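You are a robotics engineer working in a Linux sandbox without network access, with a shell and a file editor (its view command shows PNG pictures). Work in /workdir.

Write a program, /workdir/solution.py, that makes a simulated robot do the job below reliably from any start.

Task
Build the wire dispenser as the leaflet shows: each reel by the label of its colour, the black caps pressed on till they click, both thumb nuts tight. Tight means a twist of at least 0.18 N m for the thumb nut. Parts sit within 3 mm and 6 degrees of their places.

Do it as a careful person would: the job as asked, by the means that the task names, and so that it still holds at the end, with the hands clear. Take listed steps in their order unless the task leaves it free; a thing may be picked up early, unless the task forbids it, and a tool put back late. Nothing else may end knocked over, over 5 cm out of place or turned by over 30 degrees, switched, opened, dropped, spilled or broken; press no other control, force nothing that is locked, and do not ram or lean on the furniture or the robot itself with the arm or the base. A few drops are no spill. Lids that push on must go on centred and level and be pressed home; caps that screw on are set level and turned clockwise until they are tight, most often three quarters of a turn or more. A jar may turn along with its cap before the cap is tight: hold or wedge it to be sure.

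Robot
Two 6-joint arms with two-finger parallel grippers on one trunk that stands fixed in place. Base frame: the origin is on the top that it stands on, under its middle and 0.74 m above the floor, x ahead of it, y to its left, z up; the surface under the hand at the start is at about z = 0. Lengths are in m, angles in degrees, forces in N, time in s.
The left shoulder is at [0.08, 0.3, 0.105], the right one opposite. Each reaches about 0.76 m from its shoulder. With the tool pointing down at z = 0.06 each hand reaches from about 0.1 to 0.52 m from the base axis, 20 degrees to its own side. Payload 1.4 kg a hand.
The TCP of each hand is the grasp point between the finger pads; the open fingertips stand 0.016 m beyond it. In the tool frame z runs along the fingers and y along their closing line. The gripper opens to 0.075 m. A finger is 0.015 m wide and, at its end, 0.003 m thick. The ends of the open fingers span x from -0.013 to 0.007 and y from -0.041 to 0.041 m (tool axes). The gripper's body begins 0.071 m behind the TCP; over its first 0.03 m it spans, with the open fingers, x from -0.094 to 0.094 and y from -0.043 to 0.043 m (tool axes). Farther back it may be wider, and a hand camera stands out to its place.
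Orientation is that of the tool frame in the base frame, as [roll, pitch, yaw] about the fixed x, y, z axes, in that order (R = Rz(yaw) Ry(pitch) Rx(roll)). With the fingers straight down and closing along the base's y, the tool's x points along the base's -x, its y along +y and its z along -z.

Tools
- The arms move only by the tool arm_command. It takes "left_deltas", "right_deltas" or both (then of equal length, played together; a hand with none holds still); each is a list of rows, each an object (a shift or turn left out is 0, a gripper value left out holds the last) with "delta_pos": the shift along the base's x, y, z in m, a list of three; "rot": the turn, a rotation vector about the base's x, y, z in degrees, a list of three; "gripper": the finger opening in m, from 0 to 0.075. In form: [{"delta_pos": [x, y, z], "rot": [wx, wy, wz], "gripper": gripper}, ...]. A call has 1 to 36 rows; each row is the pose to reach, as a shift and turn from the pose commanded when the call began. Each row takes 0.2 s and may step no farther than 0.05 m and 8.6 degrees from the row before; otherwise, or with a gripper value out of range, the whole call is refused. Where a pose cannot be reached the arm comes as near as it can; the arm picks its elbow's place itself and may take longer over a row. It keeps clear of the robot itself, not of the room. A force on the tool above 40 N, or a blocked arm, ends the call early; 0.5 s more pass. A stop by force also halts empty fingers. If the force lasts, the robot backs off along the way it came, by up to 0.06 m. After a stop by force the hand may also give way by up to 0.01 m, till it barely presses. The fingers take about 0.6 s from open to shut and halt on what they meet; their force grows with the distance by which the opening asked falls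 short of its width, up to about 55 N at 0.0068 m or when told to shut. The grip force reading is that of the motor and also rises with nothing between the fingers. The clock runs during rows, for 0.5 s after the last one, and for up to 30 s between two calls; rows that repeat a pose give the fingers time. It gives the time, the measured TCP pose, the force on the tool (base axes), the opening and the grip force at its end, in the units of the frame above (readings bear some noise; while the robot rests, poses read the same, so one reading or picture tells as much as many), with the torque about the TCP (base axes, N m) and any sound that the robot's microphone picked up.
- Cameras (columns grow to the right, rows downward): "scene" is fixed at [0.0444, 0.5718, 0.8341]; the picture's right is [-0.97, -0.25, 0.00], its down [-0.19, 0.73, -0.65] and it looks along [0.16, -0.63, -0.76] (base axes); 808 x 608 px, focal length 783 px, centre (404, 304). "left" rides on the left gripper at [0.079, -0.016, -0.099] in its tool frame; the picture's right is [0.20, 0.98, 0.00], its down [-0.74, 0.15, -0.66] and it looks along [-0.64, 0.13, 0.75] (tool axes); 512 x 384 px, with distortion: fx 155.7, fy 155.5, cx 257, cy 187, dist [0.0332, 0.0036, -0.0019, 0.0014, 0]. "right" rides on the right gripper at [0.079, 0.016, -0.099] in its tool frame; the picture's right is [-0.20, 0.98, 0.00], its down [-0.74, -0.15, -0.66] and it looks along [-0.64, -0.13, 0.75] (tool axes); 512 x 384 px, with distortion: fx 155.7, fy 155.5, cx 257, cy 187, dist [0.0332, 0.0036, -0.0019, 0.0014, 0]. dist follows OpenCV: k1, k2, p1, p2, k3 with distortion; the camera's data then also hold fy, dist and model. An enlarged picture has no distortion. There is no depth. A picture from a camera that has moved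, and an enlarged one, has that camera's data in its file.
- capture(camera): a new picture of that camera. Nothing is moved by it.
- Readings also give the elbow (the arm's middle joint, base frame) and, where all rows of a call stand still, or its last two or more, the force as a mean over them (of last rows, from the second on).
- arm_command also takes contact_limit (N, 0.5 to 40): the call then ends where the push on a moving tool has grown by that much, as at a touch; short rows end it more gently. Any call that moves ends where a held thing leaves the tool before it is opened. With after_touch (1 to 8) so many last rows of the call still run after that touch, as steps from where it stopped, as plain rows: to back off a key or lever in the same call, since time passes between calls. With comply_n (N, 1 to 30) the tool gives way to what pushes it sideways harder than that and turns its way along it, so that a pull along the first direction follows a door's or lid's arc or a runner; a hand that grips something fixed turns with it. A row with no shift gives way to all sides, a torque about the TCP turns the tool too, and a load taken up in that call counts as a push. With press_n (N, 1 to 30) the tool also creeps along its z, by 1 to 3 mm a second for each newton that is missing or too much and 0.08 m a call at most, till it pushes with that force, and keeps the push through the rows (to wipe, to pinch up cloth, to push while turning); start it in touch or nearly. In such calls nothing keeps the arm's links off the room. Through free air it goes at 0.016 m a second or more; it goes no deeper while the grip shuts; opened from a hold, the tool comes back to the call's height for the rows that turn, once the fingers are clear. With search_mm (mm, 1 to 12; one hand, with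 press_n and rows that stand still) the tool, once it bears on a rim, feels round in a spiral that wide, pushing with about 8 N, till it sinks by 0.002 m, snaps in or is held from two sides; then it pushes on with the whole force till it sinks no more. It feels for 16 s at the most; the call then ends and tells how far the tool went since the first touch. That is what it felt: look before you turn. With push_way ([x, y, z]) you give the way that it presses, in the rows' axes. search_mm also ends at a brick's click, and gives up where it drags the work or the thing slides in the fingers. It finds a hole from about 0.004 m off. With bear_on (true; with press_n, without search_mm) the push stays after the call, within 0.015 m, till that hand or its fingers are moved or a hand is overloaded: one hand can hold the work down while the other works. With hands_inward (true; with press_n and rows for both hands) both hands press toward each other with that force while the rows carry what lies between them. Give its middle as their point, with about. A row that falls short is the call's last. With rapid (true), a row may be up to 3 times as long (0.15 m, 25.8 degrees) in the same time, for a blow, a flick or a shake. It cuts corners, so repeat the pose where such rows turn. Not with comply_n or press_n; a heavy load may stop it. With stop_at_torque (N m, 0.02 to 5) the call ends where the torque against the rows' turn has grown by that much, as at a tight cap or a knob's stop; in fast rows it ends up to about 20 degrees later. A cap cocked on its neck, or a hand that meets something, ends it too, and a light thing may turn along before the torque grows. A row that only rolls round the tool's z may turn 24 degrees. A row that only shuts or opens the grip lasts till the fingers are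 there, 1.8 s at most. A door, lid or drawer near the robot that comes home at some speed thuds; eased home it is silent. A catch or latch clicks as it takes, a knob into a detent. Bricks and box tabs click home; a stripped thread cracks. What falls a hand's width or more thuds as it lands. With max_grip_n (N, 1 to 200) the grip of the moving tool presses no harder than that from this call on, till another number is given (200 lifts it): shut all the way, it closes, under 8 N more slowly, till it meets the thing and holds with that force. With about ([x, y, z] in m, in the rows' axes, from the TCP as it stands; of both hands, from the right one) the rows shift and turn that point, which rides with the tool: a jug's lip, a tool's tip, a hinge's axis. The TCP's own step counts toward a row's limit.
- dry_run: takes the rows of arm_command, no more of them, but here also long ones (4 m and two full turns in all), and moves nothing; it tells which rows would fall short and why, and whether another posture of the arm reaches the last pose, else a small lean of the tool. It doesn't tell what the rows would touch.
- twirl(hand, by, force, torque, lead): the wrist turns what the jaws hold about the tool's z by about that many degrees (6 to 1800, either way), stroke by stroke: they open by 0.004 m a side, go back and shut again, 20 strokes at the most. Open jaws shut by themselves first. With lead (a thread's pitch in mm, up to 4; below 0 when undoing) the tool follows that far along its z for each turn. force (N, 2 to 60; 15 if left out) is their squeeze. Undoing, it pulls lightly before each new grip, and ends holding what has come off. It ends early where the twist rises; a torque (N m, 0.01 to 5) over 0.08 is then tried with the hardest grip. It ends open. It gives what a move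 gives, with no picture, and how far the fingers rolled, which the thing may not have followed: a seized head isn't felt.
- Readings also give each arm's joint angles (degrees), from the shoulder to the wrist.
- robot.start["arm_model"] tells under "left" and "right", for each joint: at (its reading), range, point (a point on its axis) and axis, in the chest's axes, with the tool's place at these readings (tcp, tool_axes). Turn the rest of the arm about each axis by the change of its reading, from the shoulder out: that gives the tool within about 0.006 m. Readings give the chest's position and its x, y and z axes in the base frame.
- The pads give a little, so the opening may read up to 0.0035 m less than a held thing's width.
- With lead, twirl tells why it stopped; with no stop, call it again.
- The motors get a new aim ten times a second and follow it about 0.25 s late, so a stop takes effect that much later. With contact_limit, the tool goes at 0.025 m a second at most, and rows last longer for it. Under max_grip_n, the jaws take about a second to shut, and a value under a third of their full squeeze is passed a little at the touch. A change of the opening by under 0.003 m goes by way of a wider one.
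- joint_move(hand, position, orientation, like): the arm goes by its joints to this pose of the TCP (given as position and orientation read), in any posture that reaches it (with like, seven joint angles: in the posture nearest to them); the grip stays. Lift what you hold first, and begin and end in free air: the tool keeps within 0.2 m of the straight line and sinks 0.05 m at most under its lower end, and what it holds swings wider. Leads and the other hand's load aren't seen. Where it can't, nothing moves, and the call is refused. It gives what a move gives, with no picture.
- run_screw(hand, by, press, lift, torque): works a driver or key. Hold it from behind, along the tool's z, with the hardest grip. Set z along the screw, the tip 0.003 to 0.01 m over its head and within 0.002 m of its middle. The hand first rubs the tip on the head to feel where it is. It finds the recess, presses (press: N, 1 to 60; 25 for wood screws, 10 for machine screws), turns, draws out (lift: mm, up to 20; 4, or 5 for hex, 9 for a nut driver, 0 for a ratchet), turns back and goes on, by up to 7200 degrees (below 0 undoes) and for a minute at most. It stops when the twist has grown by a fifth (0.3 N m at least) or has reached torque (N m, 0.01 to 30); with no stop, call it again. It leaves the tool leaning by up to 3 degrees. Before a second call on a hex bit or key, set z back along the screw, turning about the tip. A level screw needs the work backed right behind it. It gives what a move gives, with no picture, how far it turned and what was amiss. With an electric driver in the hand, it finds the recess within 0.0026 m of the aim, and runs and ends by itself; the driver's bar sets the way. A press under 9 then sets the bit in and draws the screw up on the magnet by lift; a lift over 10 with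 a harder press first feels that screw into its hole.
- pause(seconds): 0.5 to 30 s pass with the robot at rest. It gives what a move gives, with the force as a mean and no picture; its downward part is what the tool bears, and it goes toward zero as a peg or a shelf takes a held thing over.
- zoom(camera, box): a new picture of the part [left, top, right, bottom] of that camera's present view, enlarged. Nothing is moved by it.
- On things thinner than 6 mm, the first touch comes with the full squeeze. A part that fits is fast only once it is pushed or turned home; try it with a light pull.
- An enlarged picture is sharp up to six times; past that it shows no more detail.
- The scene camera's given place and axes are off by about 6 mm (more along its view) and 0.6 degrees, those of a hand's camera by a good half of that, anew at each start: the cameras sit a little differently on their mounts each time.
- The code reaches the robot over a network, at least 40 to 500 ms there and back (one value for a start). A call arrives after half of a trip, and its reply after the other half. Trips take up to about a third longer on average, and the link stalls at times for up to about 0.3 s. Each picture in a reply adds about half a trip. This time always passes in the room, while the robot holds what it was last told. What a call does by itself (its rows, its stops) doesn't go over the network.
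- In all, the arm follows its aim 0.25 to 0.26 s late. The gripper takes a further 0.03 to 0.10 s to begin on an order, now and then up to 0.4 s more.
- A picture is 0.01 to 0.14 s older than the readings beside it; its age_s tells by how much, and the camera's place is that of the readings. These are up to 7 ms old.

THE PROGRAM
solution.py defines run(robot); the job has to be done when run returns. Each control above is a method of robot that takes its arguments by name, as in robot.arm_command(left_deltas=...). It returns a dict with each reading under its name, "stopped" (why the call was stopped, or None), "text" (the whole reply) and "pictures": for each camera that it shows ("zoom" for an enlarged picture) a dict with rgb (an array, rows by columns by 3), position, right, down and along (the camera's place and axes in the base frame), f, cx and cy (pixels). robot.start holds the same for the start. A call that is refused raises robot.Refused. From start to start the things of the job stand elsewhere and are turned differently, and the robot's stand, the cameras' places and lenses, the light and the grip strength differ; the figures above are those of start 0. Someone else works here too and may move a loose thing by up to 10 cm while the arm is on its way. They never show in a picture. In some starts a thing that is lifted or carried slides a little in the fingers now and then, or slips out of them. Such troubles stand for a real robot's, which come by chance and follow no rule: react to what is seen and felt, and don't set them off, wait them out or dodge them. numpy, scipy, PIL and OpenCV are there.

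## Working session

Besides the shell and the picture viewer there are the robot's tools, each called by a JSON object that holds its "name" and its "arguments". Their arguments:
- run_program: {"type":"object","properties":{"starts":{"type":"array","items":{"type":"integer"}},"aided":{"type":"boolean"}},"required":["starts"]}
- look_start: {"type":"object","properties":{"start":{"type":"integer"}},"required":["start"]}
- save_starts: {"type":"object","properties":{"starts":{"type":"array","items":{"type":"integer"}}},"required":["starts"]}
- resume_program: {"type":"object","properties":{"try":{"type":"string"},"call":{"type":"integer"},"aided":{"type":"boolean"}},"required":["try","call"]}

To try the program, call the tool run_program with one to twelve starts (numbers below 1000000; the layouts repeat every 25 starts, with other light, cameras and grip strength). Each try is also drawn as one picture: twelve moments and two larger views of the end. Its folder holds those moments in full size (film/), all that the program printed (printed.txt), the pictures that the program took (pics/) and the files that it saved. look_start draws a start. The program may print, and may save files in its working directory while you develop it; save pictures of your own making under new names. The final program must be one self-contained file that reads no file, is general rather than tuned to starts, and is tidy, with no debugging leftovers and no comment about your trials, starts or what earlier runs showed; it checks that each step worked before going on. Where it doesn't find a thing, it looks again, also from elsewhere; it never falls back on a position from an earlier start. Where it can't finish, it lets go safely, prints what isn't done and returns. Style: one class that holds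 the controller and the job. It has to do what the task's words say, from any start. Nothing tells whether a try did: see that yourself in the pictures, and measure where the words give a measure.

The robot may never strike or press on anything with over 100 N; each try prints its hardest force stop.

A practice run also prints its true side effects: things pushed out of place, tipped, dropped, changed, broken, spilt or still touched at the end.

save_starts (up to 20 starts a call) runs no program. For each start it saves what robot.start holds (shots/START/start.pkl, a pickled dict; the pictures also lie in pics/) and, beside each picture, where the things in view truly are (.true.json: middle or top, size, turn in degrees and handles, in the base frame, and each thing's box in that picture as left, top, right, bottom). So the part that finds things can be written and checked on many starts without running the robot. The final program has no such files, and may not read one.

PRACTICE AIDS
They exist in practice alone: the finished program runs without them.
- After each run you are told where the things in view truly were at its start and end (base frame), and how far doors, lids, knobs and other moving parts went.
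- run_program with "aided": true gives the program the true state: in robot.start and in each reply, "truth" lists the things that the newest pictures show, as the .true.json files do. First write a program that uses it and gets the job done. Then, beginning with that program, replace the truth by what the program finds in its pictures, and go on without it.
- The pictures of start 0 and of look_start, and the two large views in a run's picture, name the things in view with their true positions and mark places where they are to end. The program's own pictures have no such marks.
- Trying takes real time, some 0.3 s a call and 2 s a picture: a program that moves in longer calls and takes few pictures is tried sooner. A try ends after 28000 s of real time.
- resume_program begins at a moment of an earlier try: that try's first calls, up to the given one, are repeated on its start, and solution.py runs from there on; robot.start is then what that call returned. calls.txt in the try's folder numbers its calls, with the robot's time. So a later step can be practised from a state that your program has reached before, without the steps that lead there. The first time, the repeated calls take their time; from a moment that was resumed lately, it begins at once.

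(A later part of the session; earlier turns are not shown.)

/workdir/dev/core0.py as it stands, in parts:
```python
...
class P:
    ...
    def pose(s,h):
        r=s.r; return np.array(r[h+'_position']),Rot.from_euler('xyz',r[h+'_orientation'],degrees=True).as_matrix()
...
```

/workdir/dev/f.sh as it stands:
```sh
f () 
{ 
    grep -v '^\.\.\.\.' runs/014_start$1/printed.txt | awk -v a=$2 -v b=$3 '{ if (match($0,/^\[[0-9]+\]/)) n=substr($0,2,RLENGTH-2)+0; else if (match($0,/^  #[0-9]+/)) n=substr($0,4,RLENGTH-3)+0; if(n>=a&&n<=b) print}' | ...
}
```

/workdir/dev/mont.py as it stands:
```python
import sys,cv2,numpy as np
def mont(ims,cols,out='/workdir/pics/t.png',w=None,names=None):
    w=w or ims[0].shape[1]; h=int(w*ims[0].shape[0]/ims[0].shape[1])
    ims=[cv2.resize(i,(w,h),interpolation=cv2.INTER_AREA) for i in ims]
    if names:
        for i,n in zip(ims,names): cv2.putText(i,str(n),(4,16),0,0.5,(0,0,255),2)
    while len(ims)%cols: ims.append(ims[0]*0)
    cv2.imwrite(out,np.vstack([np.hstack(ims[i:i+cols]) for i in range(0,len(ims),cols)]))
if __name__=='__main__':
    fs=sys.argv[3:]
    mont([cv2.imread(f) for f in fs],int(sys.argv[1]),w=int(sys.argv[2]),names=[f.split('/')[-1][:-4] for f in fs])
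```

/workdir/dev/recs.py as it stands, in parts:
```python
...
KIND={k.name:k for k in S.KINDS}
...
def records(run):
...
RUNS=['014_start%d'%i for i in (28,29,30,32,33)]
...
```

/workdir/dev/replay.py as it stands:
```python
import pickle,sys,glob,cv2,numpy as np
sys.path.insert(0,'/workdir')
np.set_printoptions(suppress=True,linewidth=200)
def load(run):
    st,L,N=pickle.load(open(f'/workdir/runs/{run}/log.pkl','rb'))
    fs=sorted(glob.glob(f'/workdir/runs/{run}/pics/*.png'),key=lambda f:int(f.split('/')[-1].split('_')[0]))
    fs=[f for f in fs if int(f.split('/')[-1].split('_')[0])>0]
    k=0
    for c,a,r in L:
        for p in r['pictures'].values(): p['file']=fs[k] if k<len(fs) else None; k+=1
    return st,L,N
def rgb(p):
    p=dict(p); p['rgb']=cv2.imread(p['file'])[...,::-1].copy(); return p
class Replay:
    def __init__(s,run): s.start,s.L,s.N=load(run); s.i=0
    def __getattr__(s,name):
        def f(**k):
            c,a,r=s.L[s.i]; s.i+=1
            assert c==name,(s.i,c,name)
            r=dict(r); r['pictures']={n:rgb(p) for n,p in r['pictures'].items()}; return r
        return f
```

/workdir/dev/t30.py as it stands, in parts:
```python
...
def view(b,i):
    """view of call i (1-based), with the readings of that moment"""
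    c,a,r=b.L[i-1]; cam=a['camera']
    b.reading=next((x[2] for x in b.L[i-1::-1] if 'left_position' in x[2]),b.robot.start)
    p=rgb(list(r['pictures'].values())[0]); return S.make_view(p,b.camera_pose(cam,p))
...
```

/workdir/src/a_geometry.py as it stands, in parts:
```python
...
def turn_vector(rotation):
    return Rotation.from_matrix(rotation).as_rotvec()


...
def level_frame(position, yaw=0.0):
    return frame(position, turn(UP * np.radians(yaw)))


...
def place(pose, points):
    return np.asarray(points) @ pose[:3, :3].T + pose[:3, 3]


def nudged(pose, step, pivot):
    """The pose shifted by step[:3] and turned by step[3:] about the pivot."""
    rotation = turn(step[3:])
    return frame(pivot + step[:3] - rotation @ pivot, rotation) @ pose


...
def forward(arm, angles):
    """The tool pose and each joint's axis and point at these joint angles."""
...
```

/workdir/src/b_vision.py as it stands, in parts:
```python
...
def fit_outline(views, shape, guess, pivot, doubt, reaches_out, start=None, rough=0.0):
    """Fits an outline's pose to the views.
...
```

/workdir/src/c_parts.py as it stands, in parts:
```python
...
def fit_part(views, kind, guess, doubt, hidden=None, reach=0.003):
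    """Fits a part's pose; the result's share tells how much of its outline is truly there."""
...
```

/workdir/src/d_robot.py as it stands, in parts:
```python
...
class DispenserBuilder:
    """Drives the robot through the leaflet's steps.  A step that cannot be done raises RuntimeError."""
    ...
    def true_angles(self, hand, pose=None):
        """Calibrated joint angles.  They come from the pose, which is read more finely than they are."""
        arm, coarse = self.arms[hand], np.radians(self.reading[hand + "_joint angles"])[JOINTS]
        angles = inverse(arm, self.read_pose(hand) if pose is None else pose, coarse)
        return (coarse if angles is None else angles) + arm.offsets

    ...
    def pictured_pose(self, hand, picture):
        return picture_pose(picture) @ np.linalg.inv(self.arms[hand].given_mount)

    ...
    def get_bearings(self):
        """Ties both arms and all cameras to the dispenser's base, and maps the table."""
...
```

View /workdir/pics/t.png

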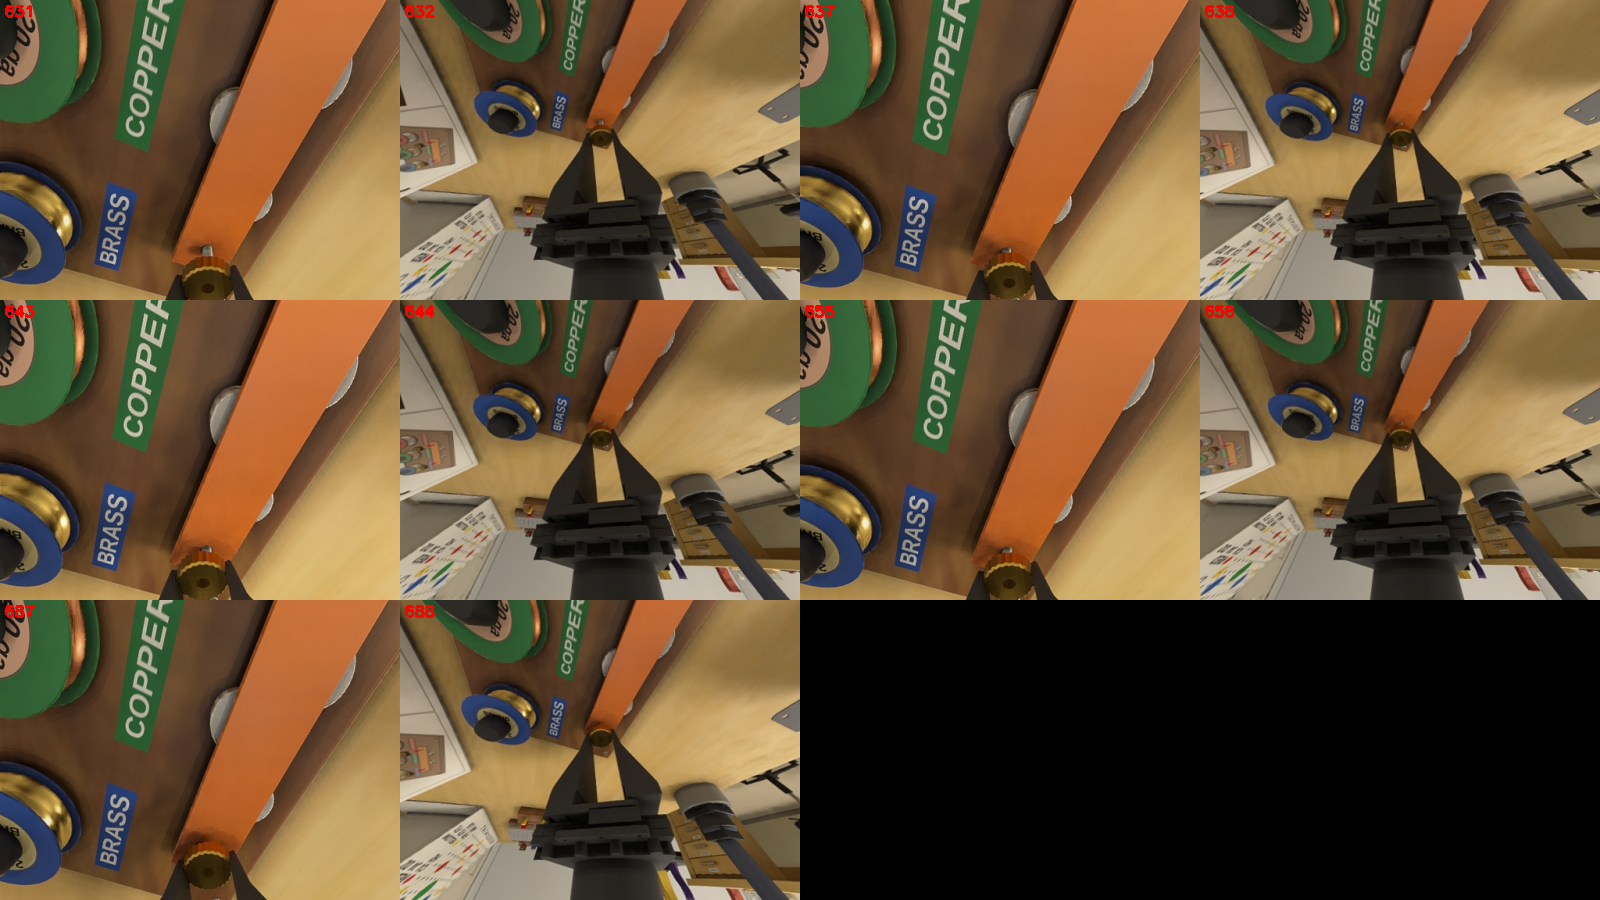

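```bash
cd /workdir/dev && cat > t34.py <<'EOF'
from recs import *
from multiprocessing import Pool
import time
def job(run):
    b,R=records(run); out=[]
    for r in R:
        if r['what']=='loose' or (r['what']=='held' and 'line' not in r): continue
        n=r['call']; idx=(n+1,n+2) if r['what']=='held' else (n-2,n-1)
        views=[view(b,i) for i in idx]; hand=r['hand']
        pivot=S.place(views[0].pose@np.linalg.inv(b.arms[hand].mount),S.FINGERTIP)
        res=[]
        for reach in ((0.003,0.003,0.002,0.001,0.001),(0.006,0.005,0.003,0.002,0.001,0.001)):
            t=time.process_time()
            f=S.fit_outline(views,b.base_shape,b.base,pivot,[0.002]*3+[0.006]*3,reach)
            seat=(f.pose@r['step'].seat-b.base@r['step'].seat)[:3,3]*1000
            res.append((f.on_edge.sum(),seat,np.sqrt(np.diag(f.covariance))[:3].max()*1000,time.process_time()-t))
        out.append((run,n,r['kind'].name,hand,res))
    return out
if __name__=='__main__':
    O=sum(Pool(5).map(job,RUNS),[])
    for run,n,k,hand,res in O:
        if min(res[0][0],res[1][0])<80 or np.abs(res[0][1]-res[1][1]).max()>.4: print(run[-2:],n,k,hand,*[(a,b.round(1),round(c,1)) for a,b,c,_ in res])
    A=np.array([o[4][1][1] for o in O]); print(len(O),A.mean(0),A.std(0),np.abs(A).max(0), np.mean([o[4][1][3] for o in O]))
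    for run in RUNS:
        for k in KIND:
            A=np.array([o[4][1][1] for o in O if o[0]==run and o[2]==k])
            if len(A): print(run[-2:],k,len(A),A.mean(0).round(1),A.std(0).round(1),min(o[4][1][0] for o in O if o[0]==run and o[2]==k))
EOF
nproc; time python3 t34.py
```

```text
2
28 252 blue reel right (np.int64(91), array([-1.2, -0.2, -2.1]), np.float64(0.9)) (np.int64(124), array([-1.3,  3.8, -1.9]), np.float64(0.8))
28 531 nylon roller right (np.int64(47), array([ 1.9,  0.3, -0.2]), np.float64(0.8)) (np.int64(152), array([-3.7,  0.5, -0.3]), np.float64(0.4))
28 611 guard right (np.int64(35), array([ 1.7, -0.5, -0.1]), np.float64(1.1)) (np.int64(103), array([-2.2,  0.6, -1.8]), np.float64(2.7))
28 636 thumb nut right (np.int64(28), array([ 0.2, -0.5,  0.3]), np.float64(4.3)) (np.int64(116), array([-3.3, -0.2, -0.1]), np.float64(1.0))
28 654 thumb nut right (np.int64(29), array([ 0.8, -0.6,  0.5]), np.float64(4.1)) (np.int64(113), array([-3.1, -0.2, -0.4]), np.float64(1.4))
28 660 thumb nut right (np.int64(30), array([ 0. , -0.1,  0.7]), np.float64(4.0)) (np.int64(113), array([-3.4,  0.3, -0.3]), np.float64(1.0))
28 668 thumb nut right (np.int64(36), array([ 1.5, -0.7,  0.3]), np.float64(2.0)) (np.int64(115), array([-4. , -0.2, -0.5]), np.float64(1.0))
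28 672 thumb nut right (np.int64(33), array([ 1.5, -0.8,  0.1]), np.float64(3.3)) (np.int64(114), array([-3.9, -0.2, -0.5]), np.float64(1.0))
28 686 thumb nut right (np.int64(33), array([-1.2, -1.2, -0.1]), np.float64(3.8)) (np.int64(118), array([-3.4, -0.9, -0.6]), np.float64(1.0))
32 83 felt washer right (np.int64(29), array([-1.5, -0.1,  0.2]), np.float64(3.2)) (np.int64(156), array([ 3.3, -0.1,  3.3]), np.float64(0.6))
32 89 felt washer right (np.int64(31), array([-1.8, -1. ,  0.8]), np.float64(3.7)) (np.int64(136), array([ 3.5, -1. ,  2.9]), np.float64(0.6))
32 93 felt washer right (np.int64(26), array([-1.7, -1.1,  0.2]), np.float64(4.3)) (np.int64(126), array([ 3.5, -1. ,  3.1]), np.float64(0.6))
32 105 felt washer right (np.int64(27), array([-1.8, -0.5, -0. ]), np.float64(5.8)) (np.int64(121), array([ 3.2, -0.4,  2.9]), np.float64(0.8))
32 111 felt washer right (np.int64(31), array([-1.5, -0.9,  0.8]), np.float64(2.1)) (np.int64(139), array([ 3.6, -0.8,  3. ]), np.float64(0.6))
32 115 felt washer right (np.int64(27), array([-1.6, -0.6,  0.2]), np.float64(5.3)) (np.int64(125), array([ 3.5, -0.8,  3.1]), np.float64(0.7))
32 133 felt washer right (np.int64(30), array([-1.6, -0.6,  0.8]), np.float64(4.6)) (np.int64(140), array([ 3.7, -0.5,  3.2]), np.float64(0.6))
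32 137 felt washer right (np.int64(37), array([-1.6, -0.7,  1. ]), np.float64(1.9)) (np.int64(142), array([ 3.6, -0.7,  3.1]), np.float64(0.6))
32 141 felt washer right (np.int64(30), array([-1.9, -1. ,  0.7]), np.float64(3.6)) (np.int64(131), array([ 3.4, -1. ,  2.7]), np.float64(0.6))
32 169 felt washer right (np.int64(39), array([-1.5, -1.1,  1.2]), np.float64(2.8)) (np.int64(167), array([ 3.8, -1.1,  3.3]), np.float64(0.5))
32 175 felt washer right (np.int64(31), array([-1.5, -1. ,  0.8]), np.float64(4.2)) (np.int64(133), array([ 3.7, -1. ,  3.1]), np.float64(0.6))
32 179 felt washer right (np.int64(34), array([-1.6, -1.1,  0.5]), np.float64(2.1)) (np.int64(130), array([ 3.6, -1.1,  2.5]), np.float64(0.7))
32 191 felt washer right (np.int64(22), array([-1. , -1. ,  0.3]), np.float64(7.8)) (np.int64(129), array([ 4.3, -1.1,  3.4]), np.float64(0.5))
32 197 felt washer right (np.int64(27), array([-1.4, -0.9,  0.2]), np.float64(4.8)) (np.int64(133), array([ 3.6, -0.7,  3.2]), np.float64(0.7))
32 201 felt washer right (np.int64(28), array([-1.8, -1.2,  0.6]), np.float64(4.1)) (np.int64(117), array([ 3.4, -1.2,  2.5]), np.float64(0.7))
32 213 felt washer right (np.int64(24), array([-1.6, -0.6,  0.2]), np.float64(7.1)) (np.int64(130), array([ 3.5, -0.4,  3.4]), np.float64(0.5))
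32 219 felt washer right (np.int64(32), array([-1.1, -1.2,  0.6]), np.float64(4.1)) (np.int64(130), array([ 4.1, -1.4,  3.1]), np.float64(0.6))
32 224 felt washer right (np.int64(31), array([-1.6, -0.9,  0.5]), np.float64(2.4)) (np.int64(133), array([ 3.5, -0.7,  3.2]), np.float64(0.6))
32 228 felt washer right (np.int64(28), array([-1.8, -0.1,  0.7]), np.float64(5.3)) (np.int64(119), array([ 3.5, -1.5,  3. ]), np.float64(0.7))
32 256 felt washer right (np.int64(38), array([-1.6, -0.4,  0.9]), np.float64(2.8)) (np.int64(158), array([ 3.5, -0.4,  3.2]), np.float64(0.5))
32 260 felt washer right (np.int64(34), array([-1.5, -0.5,  1.1]), np.float64(3.5)) (np.int64(133), array([ 3.7, -0.4,  3.1]), np.float64(0.6))
32 264 felt washer right (np.int64(41), array([-1.7, -1. ,  1.1]), np.float64(2.2)) (np.int64(135), array([ 3.5, -0.8,  2.3]), np.float64(0.7))
32 268 felt washer right (np.int64(23), array([-1.6, -0.5, -0.1]), np.float64(5.7)) (np.int64(117), array([ 3.2, -0.3,  3.2]), np.float64(0.7))
32 276 felt washer right (np.int64(26), array([-1.8, -0.3,  0.1]), np.float64(7.4)) (np.int64(116), array([ 3.3, -0.2,  3.1]), np.float64(0.8))
32 282 felt washer right (np.int64(35), array([-1.7, -1. ,  0.7]), np.float64(2.0)) (np.int64(139), array([ 3.7, -1. ,  2.9]), np.float64(0.6))
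32 286 felt washer right (np.int64(29), array([-1.2, -1.2,  0.9]), np.float64(3.6)) (np.int64(134), array([ 4.1, -1.3,  3. ]), np.float64(0.6))
32 290 felt washer right (np.int64(32), array([-1.4, -1.3,  0.6]), np.float64(3.4)) (np.int64(133), array([ 3.9, -1.3,  2.6]), np.float64(0.6))
32 302 felt washer right (np.int64(25), array([-1.6, -0.4, -0.1]), np.float64(8.1)) (np.int64(115), array([ 3.4, -0.6,  3.2]), np.float64(0.8))
32 308 felt washer right (np.int64(32), array([-1.2, -1. , -0.1]), np.float64(2.4)) (np.int64(135), array([ 3.7, -1.2,  3.4]), np.float64(0.6))
32 314 felt washer right (np.int64(26), array([-1.5, -0.9,  0.1]), np.float64(5.6)) (np.int64(130), array([ 3.5, -1. ,  3. ]), np.float64(0.6))
32 318 felt washer right (np.int64(34), array([-1.9, -1.3,  1. ]), np.float64(2.9)) (np.int64(121), array([ 3.3, -1.3,  2.6]), np.float64(0.6))
32 375 felt washer right (np.int64(40), array([-1.6, -0.4,  1. ]), np.float64(2.7)) (np.int64(163), array([ 3.5, -0.4,  3.1]), np.float64(0.5))
32 381 felt washer right (np.int64(28), array([-1.2, -0.9,  0.3]), np.float64(4.0)) (np.int64(140), array([ 3.9, -0.7,  3.4]), np.float64(0.7))
32 385 felt washer right (np.int64(41), array([-1.8, -0.8,  0.9]), np.float64(1.7)) (np.int64(136), array([ 3.4, -0.7,  2.3]), np.float64(0.6))
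32 397 felt washer right (np.int64(27), array([-1.3, -1.1,  0.5]), np.float64(4.8)) (np.int64(138), array([ 3.9, -1.2,  3.5]), np.float64(0.5))
32 403 felt washer right (np.int64(28), array([-1.5, -0.9,  0.5]), np.float64(4.7)) (np.int64(135), array([ 3.7, -0.9,  3.1]), np.float64(0.6))
32 407 felt washer right (np.int64(29), array([-1.5, -0.7,  0.6]), np.float64(4.0)) (np.int64(136), array([ 3.6, -0.7,  3.1]), np.float64(0.7))
32 415 felt washer right (np.int64(30), array([-0.9, -0.6, -0.5]), np.float64(6.4)) (np.int64(127), array([ 3.5, -1.2,  3.4]), np.float64(0.4))
32 422 felt washer right (np.int64(30), array([-0.6, -0.7, -0.5]), np.float64(6.3)) (np.int64(135), array([ 3.9, -1.2,  4.1]), np.float64(0.5))
32 426 felt washer right (np.int64(39), array([-1.3, -0.8,  1. ]), np.float64(2.7)) (np.int64(180), array([ 4. , -0.7,  3.1]), np.float64(0.5))
32 561 blue reel right (np.int64(42), array([-0.3, -1.1,  1.9]), np.float64(1.6)) (np.int64(139), array([ 2.6, -1.2,  2.1]), np.float64(0.4))
32 565 blue reel right (np.int64(44), array([-2.7, -1.8,  1.8]), np.float64(3.9)) (np.int64(135), array([ 2.9, -1.7,  2.4]), np.float64(0.5))
32 587 blue reel right (np.int64(49), array([-2.9, -1.7,  1.9]), np.float64(0.9)) (np.int64(129), array([ 2.9, -1.6,  2.1]), np.float64(0.7))
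32 593 blue reel right (np.int64(44), array([-2.6, -1.9,  1.7]), np.float64(1.3)) (np.int64(132), array([ 3.1, -1.9,  2.4]), np.float64(0.5))
32 599 blue reel right (np.int64(42), array([-2.5, -1.9,  1.7]), np.float64(6.1)) (np.int64(132), array([ 2.8, -1.8,  2. ]), np.float64(0.6))
33 257 blue reel left (np.int64(53), array([ 0.6,  0.6, -0.6]), np.float64(0.5)) (np.int64(81), array([ 0.7,  0.2, -2.3]), np.float64(0.4))
463 [0.23349044 0.09294631 0.32749724] [1.64912689 0.9861042  1.25000775] [4.30546848 3.75106142 4.12755719] 0.12988525817278618
28 felt washer 20 [-0.2  1.6 -0.4] [1.3 1.  0.5] 109
28 blue reel 5 [-0.5  2.2 -0.7] [0.7 0.9 0.6] 111
28 green reel 5 [-0.5  1.2  0.3] [0.7 0.6 0.2] 181
28 red reel 7 [ 1.3  0.9 -0.6] [0.5 1.  0.3] 125
28 black cap 13 [ 0.2  1.  -0.3] [1.1 0.7 0.4] 126
28 nylon roller 23 [-1.5 -0.1 -0. ] [1.1 0.4 0.3] 152
28 guard 6 [-1.8  0.3 -0.8] [0.3 0.6 0.5] 103
28 thumb nut 19 [-2.8 -0.5 -0.3] [0.8 0.4 0.3] 98
29 felt washer 18 [ 0.4 -0.7 -0.2] [0.6 0.8 0.5] 118
29 blue reel 5 [ 0.9  0.7 -0. ] [0.4 0.8 0.5] 105
29 green reel 5 [ 0.5 -1.  -0.2] [0.3 0.4 0.6] 182
29 red reel 7 [-0.1 -1.  -0.4] [0.2 0.8 0.4] 133
29 black cap 16 [ 0.6 -0.4 -0.2] [0.6 0.5 0.4] 114
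29 nylon roller 16 [-0.8 -0.2  0.1] [0.6 0.4 0.3] 151
29 guard 5 [-0.2  0.5 -0.5] [0.1 0.8 0.4] 101
29 thumb nut 22 [-0.5  1.1 -0.2] [0.3 0.4 0.4] 98
30 felt washer 17 [ 0.4 -0.4  0.2] [1.  0.8 1. ] 113
30 blue reel 4 [ 0.2 -0.6 -0.5] [0.6 0.4 0.4] 221
30 green reel 5 [0.6 0.2 0.3] [0.7 0.2 0.7] 177
30 red reel 5 [-0.3 -0.2 -0.6] [0.5 0.7 0.4] 119
30 black cap 13 [ 1.  -0.3  0.1] [1.1 0.6 0.7] 90
30 nylon roller 16 [-1.   0.1  0.3] [0.4 0.8 0.5] 130
30 guard 6 [-0.9  0.3 -0.1] [0.1 0.4 0.4] 105
30 thumb nut 8 [-1.1  0.9 -0. ] [0.6 0.3 0.4] 100
32 felt washer 76 [ 2.6 -0.4  2.7] [1.4 0.9 0.7] 114
32 blue reel 17 [ 1.9 -1.2  1.8] [0.9 0.7 0.7] 119
33 felt washer 22 [ 0.1  0.3 -0.5] [0.8 0.8 0.6] 98
33 blue reel 7 [ 0.6  0.3 -0.7] [0.5 0.6 0.7] 81
33 green reel 8 [ 0.4  0.4 -0.1] [0.5 0.4 0.4] 176
33 red reel 5 [ 0.2  0.6 -0.9] [0.7 1.  0.5] 168
33 black cap 21 [ 0.2  0.  -0.6] [0.5 0.6 0.3] 105
33 nylon roller 18 [-0.5  0.6 -0.2] [0.6 0.5 0.4] 144
33 guard 9 [-0.6  0.7 -0.4] [0.4 0.4 0.4] 100
33 thumb nut 14 [-1.3  0.3 -0.1] [0.4 0.4 0.4] 99
real	1m8.615s
user	2m8.142s
sys	0m2.524s
```

```bash
cd /workdir && . dev/f.sh; f 32 0 72 190 | grep -v "^   [a-z]"; f 28 0 72 190 | grep -v "^   [a-z]"; grep -h "loose" runs/014_start32/printed.txt | cut -c1-100 | head -40
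```

```text
[4] base scene ('blue', 'green', 'red') 269 [ 0.36163066 -0.1798285   0.02146555] 0.1953699687785397
[7] sight right 242 94 [0.32 0.44 0.34 2.97 3.27 1.97] [0. 0. 0.] [-0.  0. -0.]
[11] sight right 237 102 [0.3  0.31 0.45 2.85 3.63 1.69] [-0.  0. -0.] [-0. -0. -0.]
[15] sight right 254 92 [0.36 0.22 0.37 2.28 4.07 1.13] [-0. -0. -0.] [ 0. -0. -0.]
[19] sight right 259 97 [0.3  0.39 0.27 2.74 2.97 2.27] [-0. -0. -0.] [ 0.01 -0.01  0.  ]
[22] sight right 187 74 [0.39 0.57 0.52 3.68 3.82 2.48] [0. 0. 0.] [-0.    0.01 -0.  ]
[25] sight right 269 107 [0.34 0.24 0.51 1.97 3.13 1.1 ] [-0. -0. -0.] [ 0. -0.  0.]
[28] sight right 249 97 [0.33 0.39 0.65 2.49 3.45 1.75] [-0. -0.  0.] [0. 0. 0.]
[28] calibrated right [-0.07 -0.67  1.27 -2.74 -1.41  1.3 ] [ 0.5 -0.4 -2.1  7.5  1.4  4.9] [-0.2 -0.3  0. ] [ 0.3814 -0.1773  0.0181] 0.6279043989592185
[33] sight left 168 34 [0.71 0.69 1.29 3.39 6.97 2.6 ] [-0.1  0.1  0.2] [0.02 0.01 0.  ]
[37] sight left 253 91 [0.38 0.28 0.52 2.16 3.49 1.19] [-0.  0. -0.] [-0.01 -0.01  0.  ]
[41] sight left 250 109 [0.44 0.4  0.52 2.21 2.74 2.2 ] [-0.  0. -0.] [-0.01 -0.01 -0.01]
[45] sight left 255 93 [0.33 0.24 0.33 2.23 3.47 1.54] [0. 0. 0.] [0.   0.03 0.  ]
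[48] sight left 231 69 [0.76 0.56 1.11 2.37 3.88 1.72] [ 0.1 -0.1 -0.3] [-0.02 -0.02 -0.01]
[51] sight left 210 86 [0.59 0.63 0.67 2.48 2.81 2.5 ] [-0. -0.  0.] [ 0.01 -0.    0.  ]
[54] sight left 44 16 [ 0.98  1.61  3.18 10.38  8.07  3.95] [0.2 0.8 1.2] [ 0.14  0.04 -0.07]
[54] calibrated left [-1.22  3.49 -4.63  4.75  1.19 -0.75] [-0.2  3.  -2.3 -1.2 -7.  -1.7] [-0.4  0.1 -0. ] [ 0.3796 -0.1778  0.0183] 1.273395058757792
[71] survey 
[71] ===== felt washer [0.048 0.085] 93.0
[71] pick felt washer [ 0.178 -0.108  0.   ] right 58 6 0.0 direct
[4] base scene ('blue', 'green', 'red') 272 [ 0.37417333 -0.17855102  0.01109641] 0.21853942624828435
[7] sight right 231 91 [0.31 0.35 0.32 2.71 3.46 1.67] [-0. -0. -0.] [ 0.01 -0.    0.01]
[11] sight right 246 102 [0.3  0.25 0.37 2.45 3.39 1.33] [ 0. -0. -0.] [0. 0. 0.]
[15] sight right 262 100 [0.35 0.21 0.36 2.32 3.88 1.07] [-0. -0. -0.] [ 0.   -0.01 -0.  ]
[19] sight right 254 92 [0.3  0.32 0.23 2.55 3.04 1.98] [-0. -0.  0.] [ 0. -0.  0.]
[22] sight right 202 82 [0.35 0.46 0.4  3.17 3.28 2.01] [ 0. -0.  0.] [-0.    0.01  0.  ]
[25] sight right 270 108 [0.35 0.23 0.46 2.02 3.32 1.09] [-0.  0.  0.] [-0. -0. -0.]
[28] sight right 241 88 [0.31 0.31 0.62 2.24 3.59 1.45] [ 0. -0. -0.] [0. 0. 0.]
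[28] calibrated right [ 0.71 -0.44  1.25 -0.22  2.89 -3.43] [ 0.2  0.2 -1.  -1.   1.3  2.7] [ 0.2 -0.3 -0.1] [ 0.3712 -0.1853  0.018 ] -0.08588767609820422
[33] sight left 238 76 [0.4  0.35 0.73 1.88 3.62 1.48] [0.  0.  0.1] [ 0.    0.04 -0.  ]
[37] sight left 254 92 [0.37 0.27 0.46 1.89 3.28 1.11] [ 0. -0.  0.] [ 0.    0.01 -0.  ]
  #39 t=74.0 arm_command: None | left hand out of reach, approached as far as the arm can: row 4 (row 4: joint 4 at its end (1 is at the shoulder); short by 0.007 m and 8.0 degrees)
[41] sight left 271 109 [0.32 0.26 0.47 1.7  2.77 1.08] [ 0. -0.  0.] [-0.    0.01 -0.  ]
[45] sight left 246 93 [0.28 0.2  0.3  1.96 2.83 1.41] [-0.  0.  0.] [-0.  0. -0.]
[48] sight left 228 66 [0.72 0.51 1.09 2.15 4.   1.76] [ 0. -0. -0.] [-0. -0. -0.]
[51] sight left 214 87 [0.55 0.6  0.61 2.24 2.65 2.31] [-0. -0. -0.] [ 0.   -0.01  0.  ]
[54] sight left 129 96 [0.65 0.33 0.67 2.65 4.68 2.15] [ 0.1 -0.   0. ] [ 0.01  0.02 -0.01]
[54] calibrated left [ 1.31  1.17 -0.37 -0.99  2.27 -0.92] [-3.2 -2.8  1.8 -6.  -0.6 -2.7] [-0.3  0.3  0. ] [ 0.3727 -0.1851  0.0179] -0.7044960542966785
[71] survey 
[71] ===== felt washer [0.048 0.085] 102.3
[71] pick felt washer [0.222 0.122 0.   ] right 69 6 0.0 direct
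[75] loose felt washer 1.0 [ 181.8 -107.3    1.3] [-0.2 -0.7  1.3] -0.0
[77] loose felt washer 1.0 [ 182.  -107.9    1.7] [ 0.2 -0.6  0.4] -0.0
[161] loose felt washer 1.0 [424.6   9.1   5.3] [-4.1 -2.4  5.3] -0.0
[163] loose felt washer 1.0 [425.3   8.5   6.1] [ 0.7 -0.6  0.8] -0.0
[248] loose felt washer 1.0 [241.    8.6   4.5] [-2.3 -2.1  4.5] -0.0
[250] loose felt washer 1.0 [240.6   8.6   4.9] [-0.4  0.   0.5] -0.0
[338] loose felt washer 1.0 [150.4 -26.9   3.8] [-1.1 -2.4  3.8] -0.0
[340] loose felt washer 1.0 [149.3 -26.8   4.1] [-1.2  0.   0.3] -0.0
[367] loose felt washer 1.0 [151.7 -23.3   3.6] [-1.3 -2.9  3.6] -0.0
[369] loose felt washer 1.0 [152.  -23.6   4.1] [ 0.3 -0.3  0.5] -0.0
[447] loose felt washer 0.86 [427.8 -93.6  21. ] [-2.5 -0.8  3. ] -0.0
[449] loose felt washer 0.86 [427.4 -93.5  21.6] [-0.3  0.1  0.5] -0.0
[480] loose felt washer 1.0 [243.2   9.9   4.3] [-2.8 -2.1  4.3] -0.0
[482] loose felt washer 1.0 [242.7   9.8   4.7] [-0.6 -0.1  0.4] -0.0
[512] loose felt washer 1.0 [ 196.5 -225.1   -1.1] [-1.3  0.3 -1.1] 0.0
[514] loose felt washer 1.0 [ 195.8 -224.8   -0.9] [-0.7  0.3  0.2] 0.0
[544] loose blue reel 0.96 [379.5 113.    7.7] [-5.  -4.5  7.7] -0.0
[546] loose blue reel 0.96 [379.4 113.1   7.8] [-0.1  0.1  0.1] -0.0
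[553] loose blue reel 0.96 [378.7 113.2   7.1] [-6.  -1.9  7.1] -0.0
[555] loose blue reel 0.96 [379.6 113.2   8.3] [0.8 0.1 1.2] -0.0
[642] loose green reel 1.0 [632.3 145.6  -3.4] [ 5.4 -1.4 -3.4] 0.0
[644] loose green reel 0.97 [633.6 146.8  -1.8] [1.3 1.2 1.6] -0.0
[650] loose green reel 1.0 [633.1 147.8  -3.6] [ 2.5 -3.  -3.6] 0.0
[652] loose green reel 0.99 [632.9 147.6  -4.2] [-0.2 -0.2 -0.7] 0.0
[658] loose green reel 0.99 [632.4 145.8  -3.3] [ 5.4 -1.7 -3.3] 0.0
[660] loose green reel 0.98 [633.3 146.1  -1.8] [0.9 0.3 1.6] -0.0
```

```bash
cd /workdir/dev && cat > t35.py <<'EOF'
from recs import *
from multiprocessing import Pool
from types import SimpleNamespace as NS
def job(run):
    rp=Replay(run); rp.Refused=Exception
    c=S.DispenserBuilder(rp); c.survey=lambda:None
    c.get_bearings()
    cal=[NS(hand=s.hand,angles=s.angles,camera=s.camera,weight=s.weight) for s in c.sightings]
    b,R=records(run); later=[]; loose=[]
    def angles(n,hand):
        p=list(b.L[n-1][2]['pictures'].values())[0]; return b.true_angles(hand,b.pictured_pose(hand,p))-b.arms[hand].offsets
    for r in R:
        n=r['call']; hand=r['hand']
        if r['what']=='loose':
            if r['share']<.9 or r['pos'][2]>14 or r['kind'].length: continue
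            v=view(b,n); f=S.fit_part([v],r['kind'],S.level_frame(r['pos']/1000),[.02,.02,.02,1e-4,1e-4,1e-4])
            loose.append(NS(hand=hand,angles=angles(n,hand),point=S.place(np.linalg.inv(v.pose),f.pose[:3,3]),kind=r['kind'].name,share=f.share,call=n)); continue
        if r['what']=='held' and 'line' not in r: continue
        idx=(n+1,n+2) if r['what']=='held' else (n-2,n-1)
        views=[view(b,i) for i in idx]
        pivot=S.place(views[0].pose@np.linalg.inv(b.arms[hand].mount),S.FINGERTIP)
        f=S.fit_outline(views,b.base_shape,b.base,pivot,[0.004]*3+[0.02]*3,(0.006,0.005,0.003,0.002,0.001,0.001))
        if f.on_edge.sum()>80:
            later.append(NS(hand=hand,angles=angles(idx[1],hand),camera=np.linalg.inv(f.pose)@views[0].pose,weight=np.linalg.inv(f.covariance+np.diag([0.0005]*3+[0.002]*3)**2),kind=r['kind'].name,call=n,force=b.reading[hand+'_ft_force'],held=r['what']=='held'))
    return run,dict(cal=cal,later=later,loose=loose,arms=c.arms,base=c.base,guess=c.base_guess)
if __name__=='__main__':
    D=dict(Pool(2).map(job,RUNS+['014_start25'])); pickle.dump(D,open('cal014.pkl','wb'))
    for k,d in D.items(): print(k,len(d['cal']),len(d['later']),len(d['loose']))
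EOF
time python3 t35.py; python3 - <<'EOF'
import pickle
st,L,N=pickle.load(open('/workdir/runs/014_start32/log.pkl','rb'))
print(st['arm_model']['right']); print(st['chest position'],st['chest axes'])
EOF
```

```text
  #39 t=74.0 arm_command: None | left hand out of reach, approached as far as the arm can: row 4 (row 4: joint 4 at its end (1 is at the shoulder); short by 0.007 m and 8.0 degrees)
  #148 t=72.3 arm_command: None | left hand out of reach, approached as far as the arm can: row 7 (row 7: joint 4 at its end (1 is at the shoulder); short by 0.009 m and 8.0 degrees)
014_start28 13 98 29
014_start29 13 94 25
014_start30 13 74 42
014_start32 13 93 24
014_start33 14 103 37
014_start25 14 13 4
{'at': [-59.03, 1.28, 0.0, 102.11, 77.07, 90.4, -58.33], 'range': [[-148.0, 173.0], [-88.0, 118.0], [0.0, 0.0], [2.0, 175.0], [-88.0, 88.0], [2.0, 178.0], [-118.0, 118.0]], 'point': [[0.06, -0.3, -0.0409], [0.0703, -0.3171, 0.0], [0.0703, -0.3171, 0.0], [0.0733, -0.3222, 0.264], [0.2031, -0.5385, 0.2656], [0.2231, -0.5718, 0.1913], [0.2025, -0.5379, 0.1563]], 'axis': [[0.0, 0.0, 1.0], [0.8574, 0.5146, 0.0], [0.0, 0.0, 0.0], [0.8574, 0.5146, 0.0], [0.8574, 0.5146, 0.0], [-0.5146, 0.8574, 0.0078], [-0.0099, 0.0032, -0.9999]], 'slides': [False, False, False, False, False, False, False], 'tcp': [0.1572, -0.5369, 0.0258], 'tool_axes': [[-0.9999, 0.0122, 0.01], [0.0122, 0.9999, 0.003], [-0.0099, 0.0032, -0.9999]]}
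[0.0, 0.0001, 0.1049] [[1.0, 0.0, 0.0], [0.0, 1.0, 0.0], [0.0, 0.0, 1.0]]
real	1m7.742s
user	1m59.142s
sys	0m2.011s
```

```bash
cd /workdir/dev && cat > t36.py <<'EOF'
from t30 import *
from scipy.optimize import least_squares
D=pickle.load(open('cal014.pkl','rb'))
def model(arm,p,q):
    tool,axes,pts=S.forward(arm,q)
    # gravity torques (unit masses at elbow, wrist and hand)
    ms=[(pts[2],1.0,2),((pts[2]+pts[3])/2,0.6,3),(pts[3],0.6,3),(pts[5],0.6,5),(S.place(tool,(-.04,0,-.09)),0.7,6)]
    tau=np.array([sum(m*np.cross(c-pts[j],-S.UP)@axes[j] for c,m,last in ms if j<last) for j in range(6)])*9.81
    qq=q+p['off']+p['gear']*(q-np.array([0,.4,1.3,1.3,1.57,0]))+p['sag']*tau+p['sgn']*np.tanh(tau/.05)+p['ecs']*np.sin(q)+p['ecc']*np.cos(q)
    a=S.SimpleNamespace(**vars(arm)); a.points=arm.points+p['link'].reshape(6,3)
    a.axes=arm.axes+np.cross(p['skew'].reshape(6,3),arm.axes); a.axes/=np.linalg.norm(a.axes,axis=1,keepdims=True)
    t=S.forward(a,qq)[0]
    return S.nudged(t,np.r_[0,0,p['z'][0],p['tilt'],0],arm.points[0]*[1,1,0])
SZ=dict(base=4,off=6,mr=3,mt=3,tilt=2,z=1,gear=6,sag=6,sgn=6,ecs=6,ecc=6,link=18,skew=18)
def fit(d,hand,sd,train):
    arm=d['arms'][hand]; names=list(sd); sds=np.concatenate([np.broadcast_to(sd[n],SZ[n]) for n in names])
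    def unpack(x):
        p={n:np.zeros(k) for n,k in SZ.items()}; i=0; x=x*sds
        for n in names: p[n]=x[i:i+SZ[n]]; i+=SZ[n]
        return p
    m0=S.nudged(arm.mount,np.r_[0,0,0,-arm.mount_error[3:]],S.FINGERTIP)
    def err(p,s):
        tool=model(arm,p,s.angles); cam=tool@S.nudged(m0,np.r_[p['mt'],p['mr']],S.FINGERTIP)
        if hasattr(s,'point'): return S.place(cam,s.point)[2:]
        base=S.nudged(d['base'],np.r_[p['base'][:3],0,0,p['base'][3]],d['base'][:3,3])
        tip=S.place(tool,S.FINGERTIP); gap=base@s.camera@np.linalg.inv(cam)
        return np.r_[S.place(gap,tip)-tip,S.turn_vector(gap[:3,:3])]
    Ls=[np.linalg.cholesky(s.weight).T if hasattr(s,'weight') else np.eye(1)/.0012 for s in train]
    r=least_squares(lambda x:np.concatenate([x]+[L@err(unpack(x),s) for L,s in zip(Ls,train)]),np.zeros(len(sds)),max_nfev=5)
    p=unpack(r.x); J=r.jac
    return p,err,2*r.cost,2*r.cost+np.linalg.slogdet(J.T@J)[1]
B=dict(base=[.015,.015,.0005,.03],off=.03,mr=.005,mt=.0003)
if __name__=='__main__':
  for name,sd in (('plain',B),('tilt',dict(B,tilt=.01)),('z',dict(B,z=.003)),('gear',dict(B,gear=.01)),('sag',dict(B,sag=.005)),('sgn',dict(B,sgn=.005)),('ec',dict(B,ecs=.01,ecc=.01)),('link',dict(B,link=.001)),('skew',dict(B,skew=.005)),('mt',dict(B,mt=.002))):
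    out=[]
    for run,d in D.items():
        h='right'; cal=[s for s in d['cal'] if s.hand==h]; la=[s for s in d['later'] if s.hand==h]; lo=[s for s in d['loose'] if s.hand==h and ('reel' in s.kind or 'washer' in s.kind)]
        la=la[::max(len(la)//14,1)]
        p,err,c,ev=fit(d,h,sd,cal+la+lo[::2]); out.append((c,ev))
    print(name,np.round(out).astype(int).T.tolist(),np.sum(out,0).round(),flush=True)
EOF
time python3 t36.py
```

```text
plain [[187, 125, 283, 208, 178, 34], [259, 198, 355, 280, 251, 93]] [1016. 1436.]
tilt [[135, 105, 194, 146, 127, 29], [214, 183, 272, 222, 206, 90]] [ 736. 1187.]
z [[159, 104, 245, 193, 173, 34], [234, 178, 319, 266, 249, 93]] [ 908. 1339.]
gear [[146, 96, 194, 173, 141, 26], [237, 186, 284, 261, 232, 94]] [ 775. 1294.]
sag [[160, 96, 207, 195, 152, 25], [243, 179, 289, 276, 235, 90]] [ 835. 1311.]
sgn [[174, 96, 274, 200, 162, 26], [253, 176, 350, 279, 241, 90]] [ 932. 1390.]
ec [[137, 91, 172, 164, 136, 25], [234, 187, 268, 257, 232, 96]] [ 725. 1273.]
link [[159, 105, 210, 173, 152, 32], [243, 188, 293, 255, 236, 96]] [ 830. 1310.]
Still running in the background as job /tmp/bash_jobs.1000/6d9db42ce621 (pid 4768).
```

```bash
cd /workdir/dev && kill -- -$(cat /tmp/bash_jobs.1000/6d9db42ce621/pid) 2>/dev/null; cat > t37.py <<'EOF'
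import os; os.environ['OMP_NUM_THREADS']='1'; os.environ['OPENBLAS_NUM_THREADS']='1'
from t36 import *
from multiprocessing import Pool
def job(a):
    name,sd,run=a; d=D[run]; txt=''
    for h in ('right','left'):
        cal=[s for s in d['cal'] if s.hand==h]; la=[s for s in d['later'] if s.hand==h]; lo=[s for s in d['loose'] if s.hand==h and ('reel' in s.kind or 'washer' in s.kind)]
        p,err,c,ev=fit(d,h,sd,cal)
        E=np.array([err(p,s)[:3] for s in la]).reshape(-1,3)*1000; Z=np.array([err(p,s)[0] for s in lo])*1000
        rms=lambda v:np.sqrt((v**2).mean(0)).round(1) if len(v) else None
        txt+=f"{name} {run[-2:]} {h} chi {c:.0f} ev {ev:.0f} later {rms(E)} loose {rms(Z)} tilt {np.degrees(p['tilt']).round(2)} off {np.degrees(p['off']).round(1)}\n"
    return txt
if __name__=='__main__':
    for t in Pool(2).imap(job,[(n,sd,run) for run in D for n,sd in (('plain',B),('tilt ',dict(B,tilt=.012)),('t+z+s',dict(B,tilt=.012,z=.002,sag=.003)))]): print(t,end='',flush=True)
EOF
time python3 t37.py
```

```text
plain 28 right chi 28 ev 87 later [1.1 0.8 0.5] loose 3.9 tilt [0. 0.] off [ 0.1 -0.4  1.3 -0.3  2.9 -3.4]
plain 28 left chi 35 ev 92 later None loose None tilt [0. 0.] off [ 0.7  0.9  0.1 -1.1  2.3 -1.2]
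tilt  28 right chi 28 ev 89 later [1.1 0.8 0.5] loose 4.0 tilt [-0.11  0.19] off [ 0.1 -0.6  1.2 -0.2  2.9 -3.4]
tilt  28 left chi 24 ev 83 later None loose None tilt [ 0.75 -0.71] off [ 0.6  0.8 -0.2 -0.9  1.4 -1.1]
t+z+s 28 right chi 22 ev 87 later [1.  0.9 0.6] loose 3.4 tilt [-0.09  0.18] off [ 0.1 -0.5  0.  -0.2  2.9 -3.4]
t+z+s 28 left chi 19 ev 82 later None loose None tilt [ 0.59 -0.78] off [ 0.6 -0.3  0.4 -1.2  1.4 -1.1]
plain 29 right chi 29 ev 87 later [0.8 0.9 0.8] loose 2.6 tilt [0. 0.] off [-1.  -0.   0.9  1.2  0.9  5.5]
plain 29 left chi 29 ev 87 later None loose 1.1 tilt [0. 0.] off [ 1.8  0.5 -0.5 -3.   2.4 -0.7]
tilt  29 right chi 29 ev 90 later [0.8 0.9 0.9] loose 2.4 tilt [-0.08  0.04] off [-1.  -0.1  0.9  1.2  0.9  5.5]
tilt  29 left chi 23 ev 83 later None loose 2.6 tilt [ 0.63 -0.4 ] off [ 1.7  0.2 -0.6 -2.9  1.8 -0.6]
t+z+s 29 right chi 26 ev 91 later [0.7 0.9 1.2] loose 1.3 tilt [-0.04 -0.01] off [-1.  -0.3  0.2  1.1  0.9  5.5]
t+z+s 29 left chi 22 ev 86 later None loose 2.5 tilt [ 0.54 -0.45] off [ 1.7 -0.4 -0.2 -3.   1.8 -0.6]
plain 30 right chi 34 ev 91 later [1.1 0.6 0.9] loose 5.6 tilt [0. 0.] off [-2.2 -0.2  2.   3.6 -0.2 -1.4]
plain 30 left chi 49 ev 107 later [0.6 0.9 0.7] loose 2.0 tilt [0. 0.] off [ 3.   1.1 -1.3 -3.   1.8 -0.4]
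tilt  30 right chi 32 ev 92 later [1.2 0.7 0.6] loose 4.5 tilt [-0.32 -0.08] off [-2.3 -0.3  2.   3.6 -0.5 -1.4]
tilt  30 left chi 35 ev 95 later [1.2 0.8 1.2] loose 2.8 tilt [ 0.69 -0.78] off [ 2.8  1.  -1.5 -2.9  0.9 -0.3]
t+z+s 30 right chi 26 ev 90 later [1.1 0.7 0.8] loose 2.9 tilt [-0.28 -0.15] off [-2.3 -0.4  1.   3.5 -0.4 -1.4]
t+z+s 30 left chi 22 ev 86 later [0.6 0.7 0.5] loose 2.4 tilt [ 0.47 -0.92] off [ 2.9 -0.7 -0.4 -3.2  0.8 -0.2]
plain 32 right chi 26 ev 85 later [1.6 1.  1.6] loose 4.3 tilt [0. 0.] off [ 0.2 -0.6  1.2 -2.7 -1.4  1.3]
plain 32 left chi 398 ev 456 later None loose 3.3 tilt [0. 0.] off [ 0.2  4.6 -6.4  5.1  1.  -0.5]
tilt  32 right chi 25 ev 86 later [1.6 0.9 1.4] loose 3.7 tilt [-0.29  0.12] off [ 0.1 -0.8  1.1 -2.6 -1.6  1.4]
tilt  32 left chi 380 ev 440 later None loose 7.2 tilt [ 1.54 -0.27] off [-0.1  3.4 -6.6  5.3  0.  -0.4]
t+z+s 32 right chi 23 ev 88 later [1.5 0.9 0.7] loose 2.3 tilt [-0.26  0.06] off [ 0.2 -1.2  0.6 -2.4 -1.6  1.4]
t+z+s 32 left chi 328 ev 392 later None loose 1.8 tilt [ 1.   -0.47] off [-0.   0.7 -4.3  4.3  0.1 -0.3]
plain 33 right chi 37 ev 96 later [0.7 0.8 0.7] loose 3.3 tilt [0. 0.] off [-0.8  0.3  0.3  0.4  0.1 -2.8]
plain 33 left chi 34 ev 92 later [0.7 0.9 0.7] loose 1.0 tilt [0. 0.] off [ 0.9  0.5 -0.2 -2.1  1.  -1. ]
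tilt  33 right chi 37 ev 98 later [0.7 0.7 0.7] loose 2.7 tilt [-0.17 -0.02] off [-0.8  0.3  0.3  0.4  0.  -2.8]
tilt  33 left chi 33 ev 94 later [0.8 1.  0.6] loose 0.5 tilt [ 0.18 -0.13] off [ 0.8  0.5 -0.2 -2.1  0.8 -1. ]
t+z+s 33 right chi 28 ev 94 later [0.6 0.7 1.1] loose 1.2 tilt [-0.05 -0.15] off [-0.8 -0.2 -0.5  0.4  0.  -2.8]
t+z+s 33 left chi 27 ev 92 later [0.6 1.1 1.4] loose 0.8 tilt [ 0.1  -0.21] off [ 0.8 -0.1 -1.2 -1.8  0.8 -1. ]
plain 25 right chi 34 ev 93 later None loose None tilt [0. 0.] off [-0.2  0.1  0.9  0.8  0.9 -2.7]
plain 25 left chi 42 ev 100 later [0.6 0.9 1.6] loose 1.2 tilt [0. 0.] off [ 0.3  1.  -0.4  0.8  0.1  2.8]
tilt  25 right chi 29 ev 90 later None loose None tilt [-0.4  -0.39] off [-0.3  0.2  1.   0.7  0.4 -2.6]
tilt  25 left chi 38 ev 98 later [0.8 1.1 1.1] loose 0.5 tilt [ 0.55 -0.21] off [ 0.2  0.7 -0.4  0.8 -0.4  2.9]
t+z+s 25 right chi 20 ev 86 later None loose None tilt [-0.26 -0.56] off [-0.3 -0.4  0.1  0.7  0.4 -2.6]
t+z+s 25 left chi 25 ev 90 later [0.7 1.2 2.8] loose 1.0 tilt [ 0.32 -0.38] off [ 0.3 -0.5 -1.3  0.8 -0.4  2.9]
real	0m55.123s
user	1m40.667s
sys	0m0.510s
```

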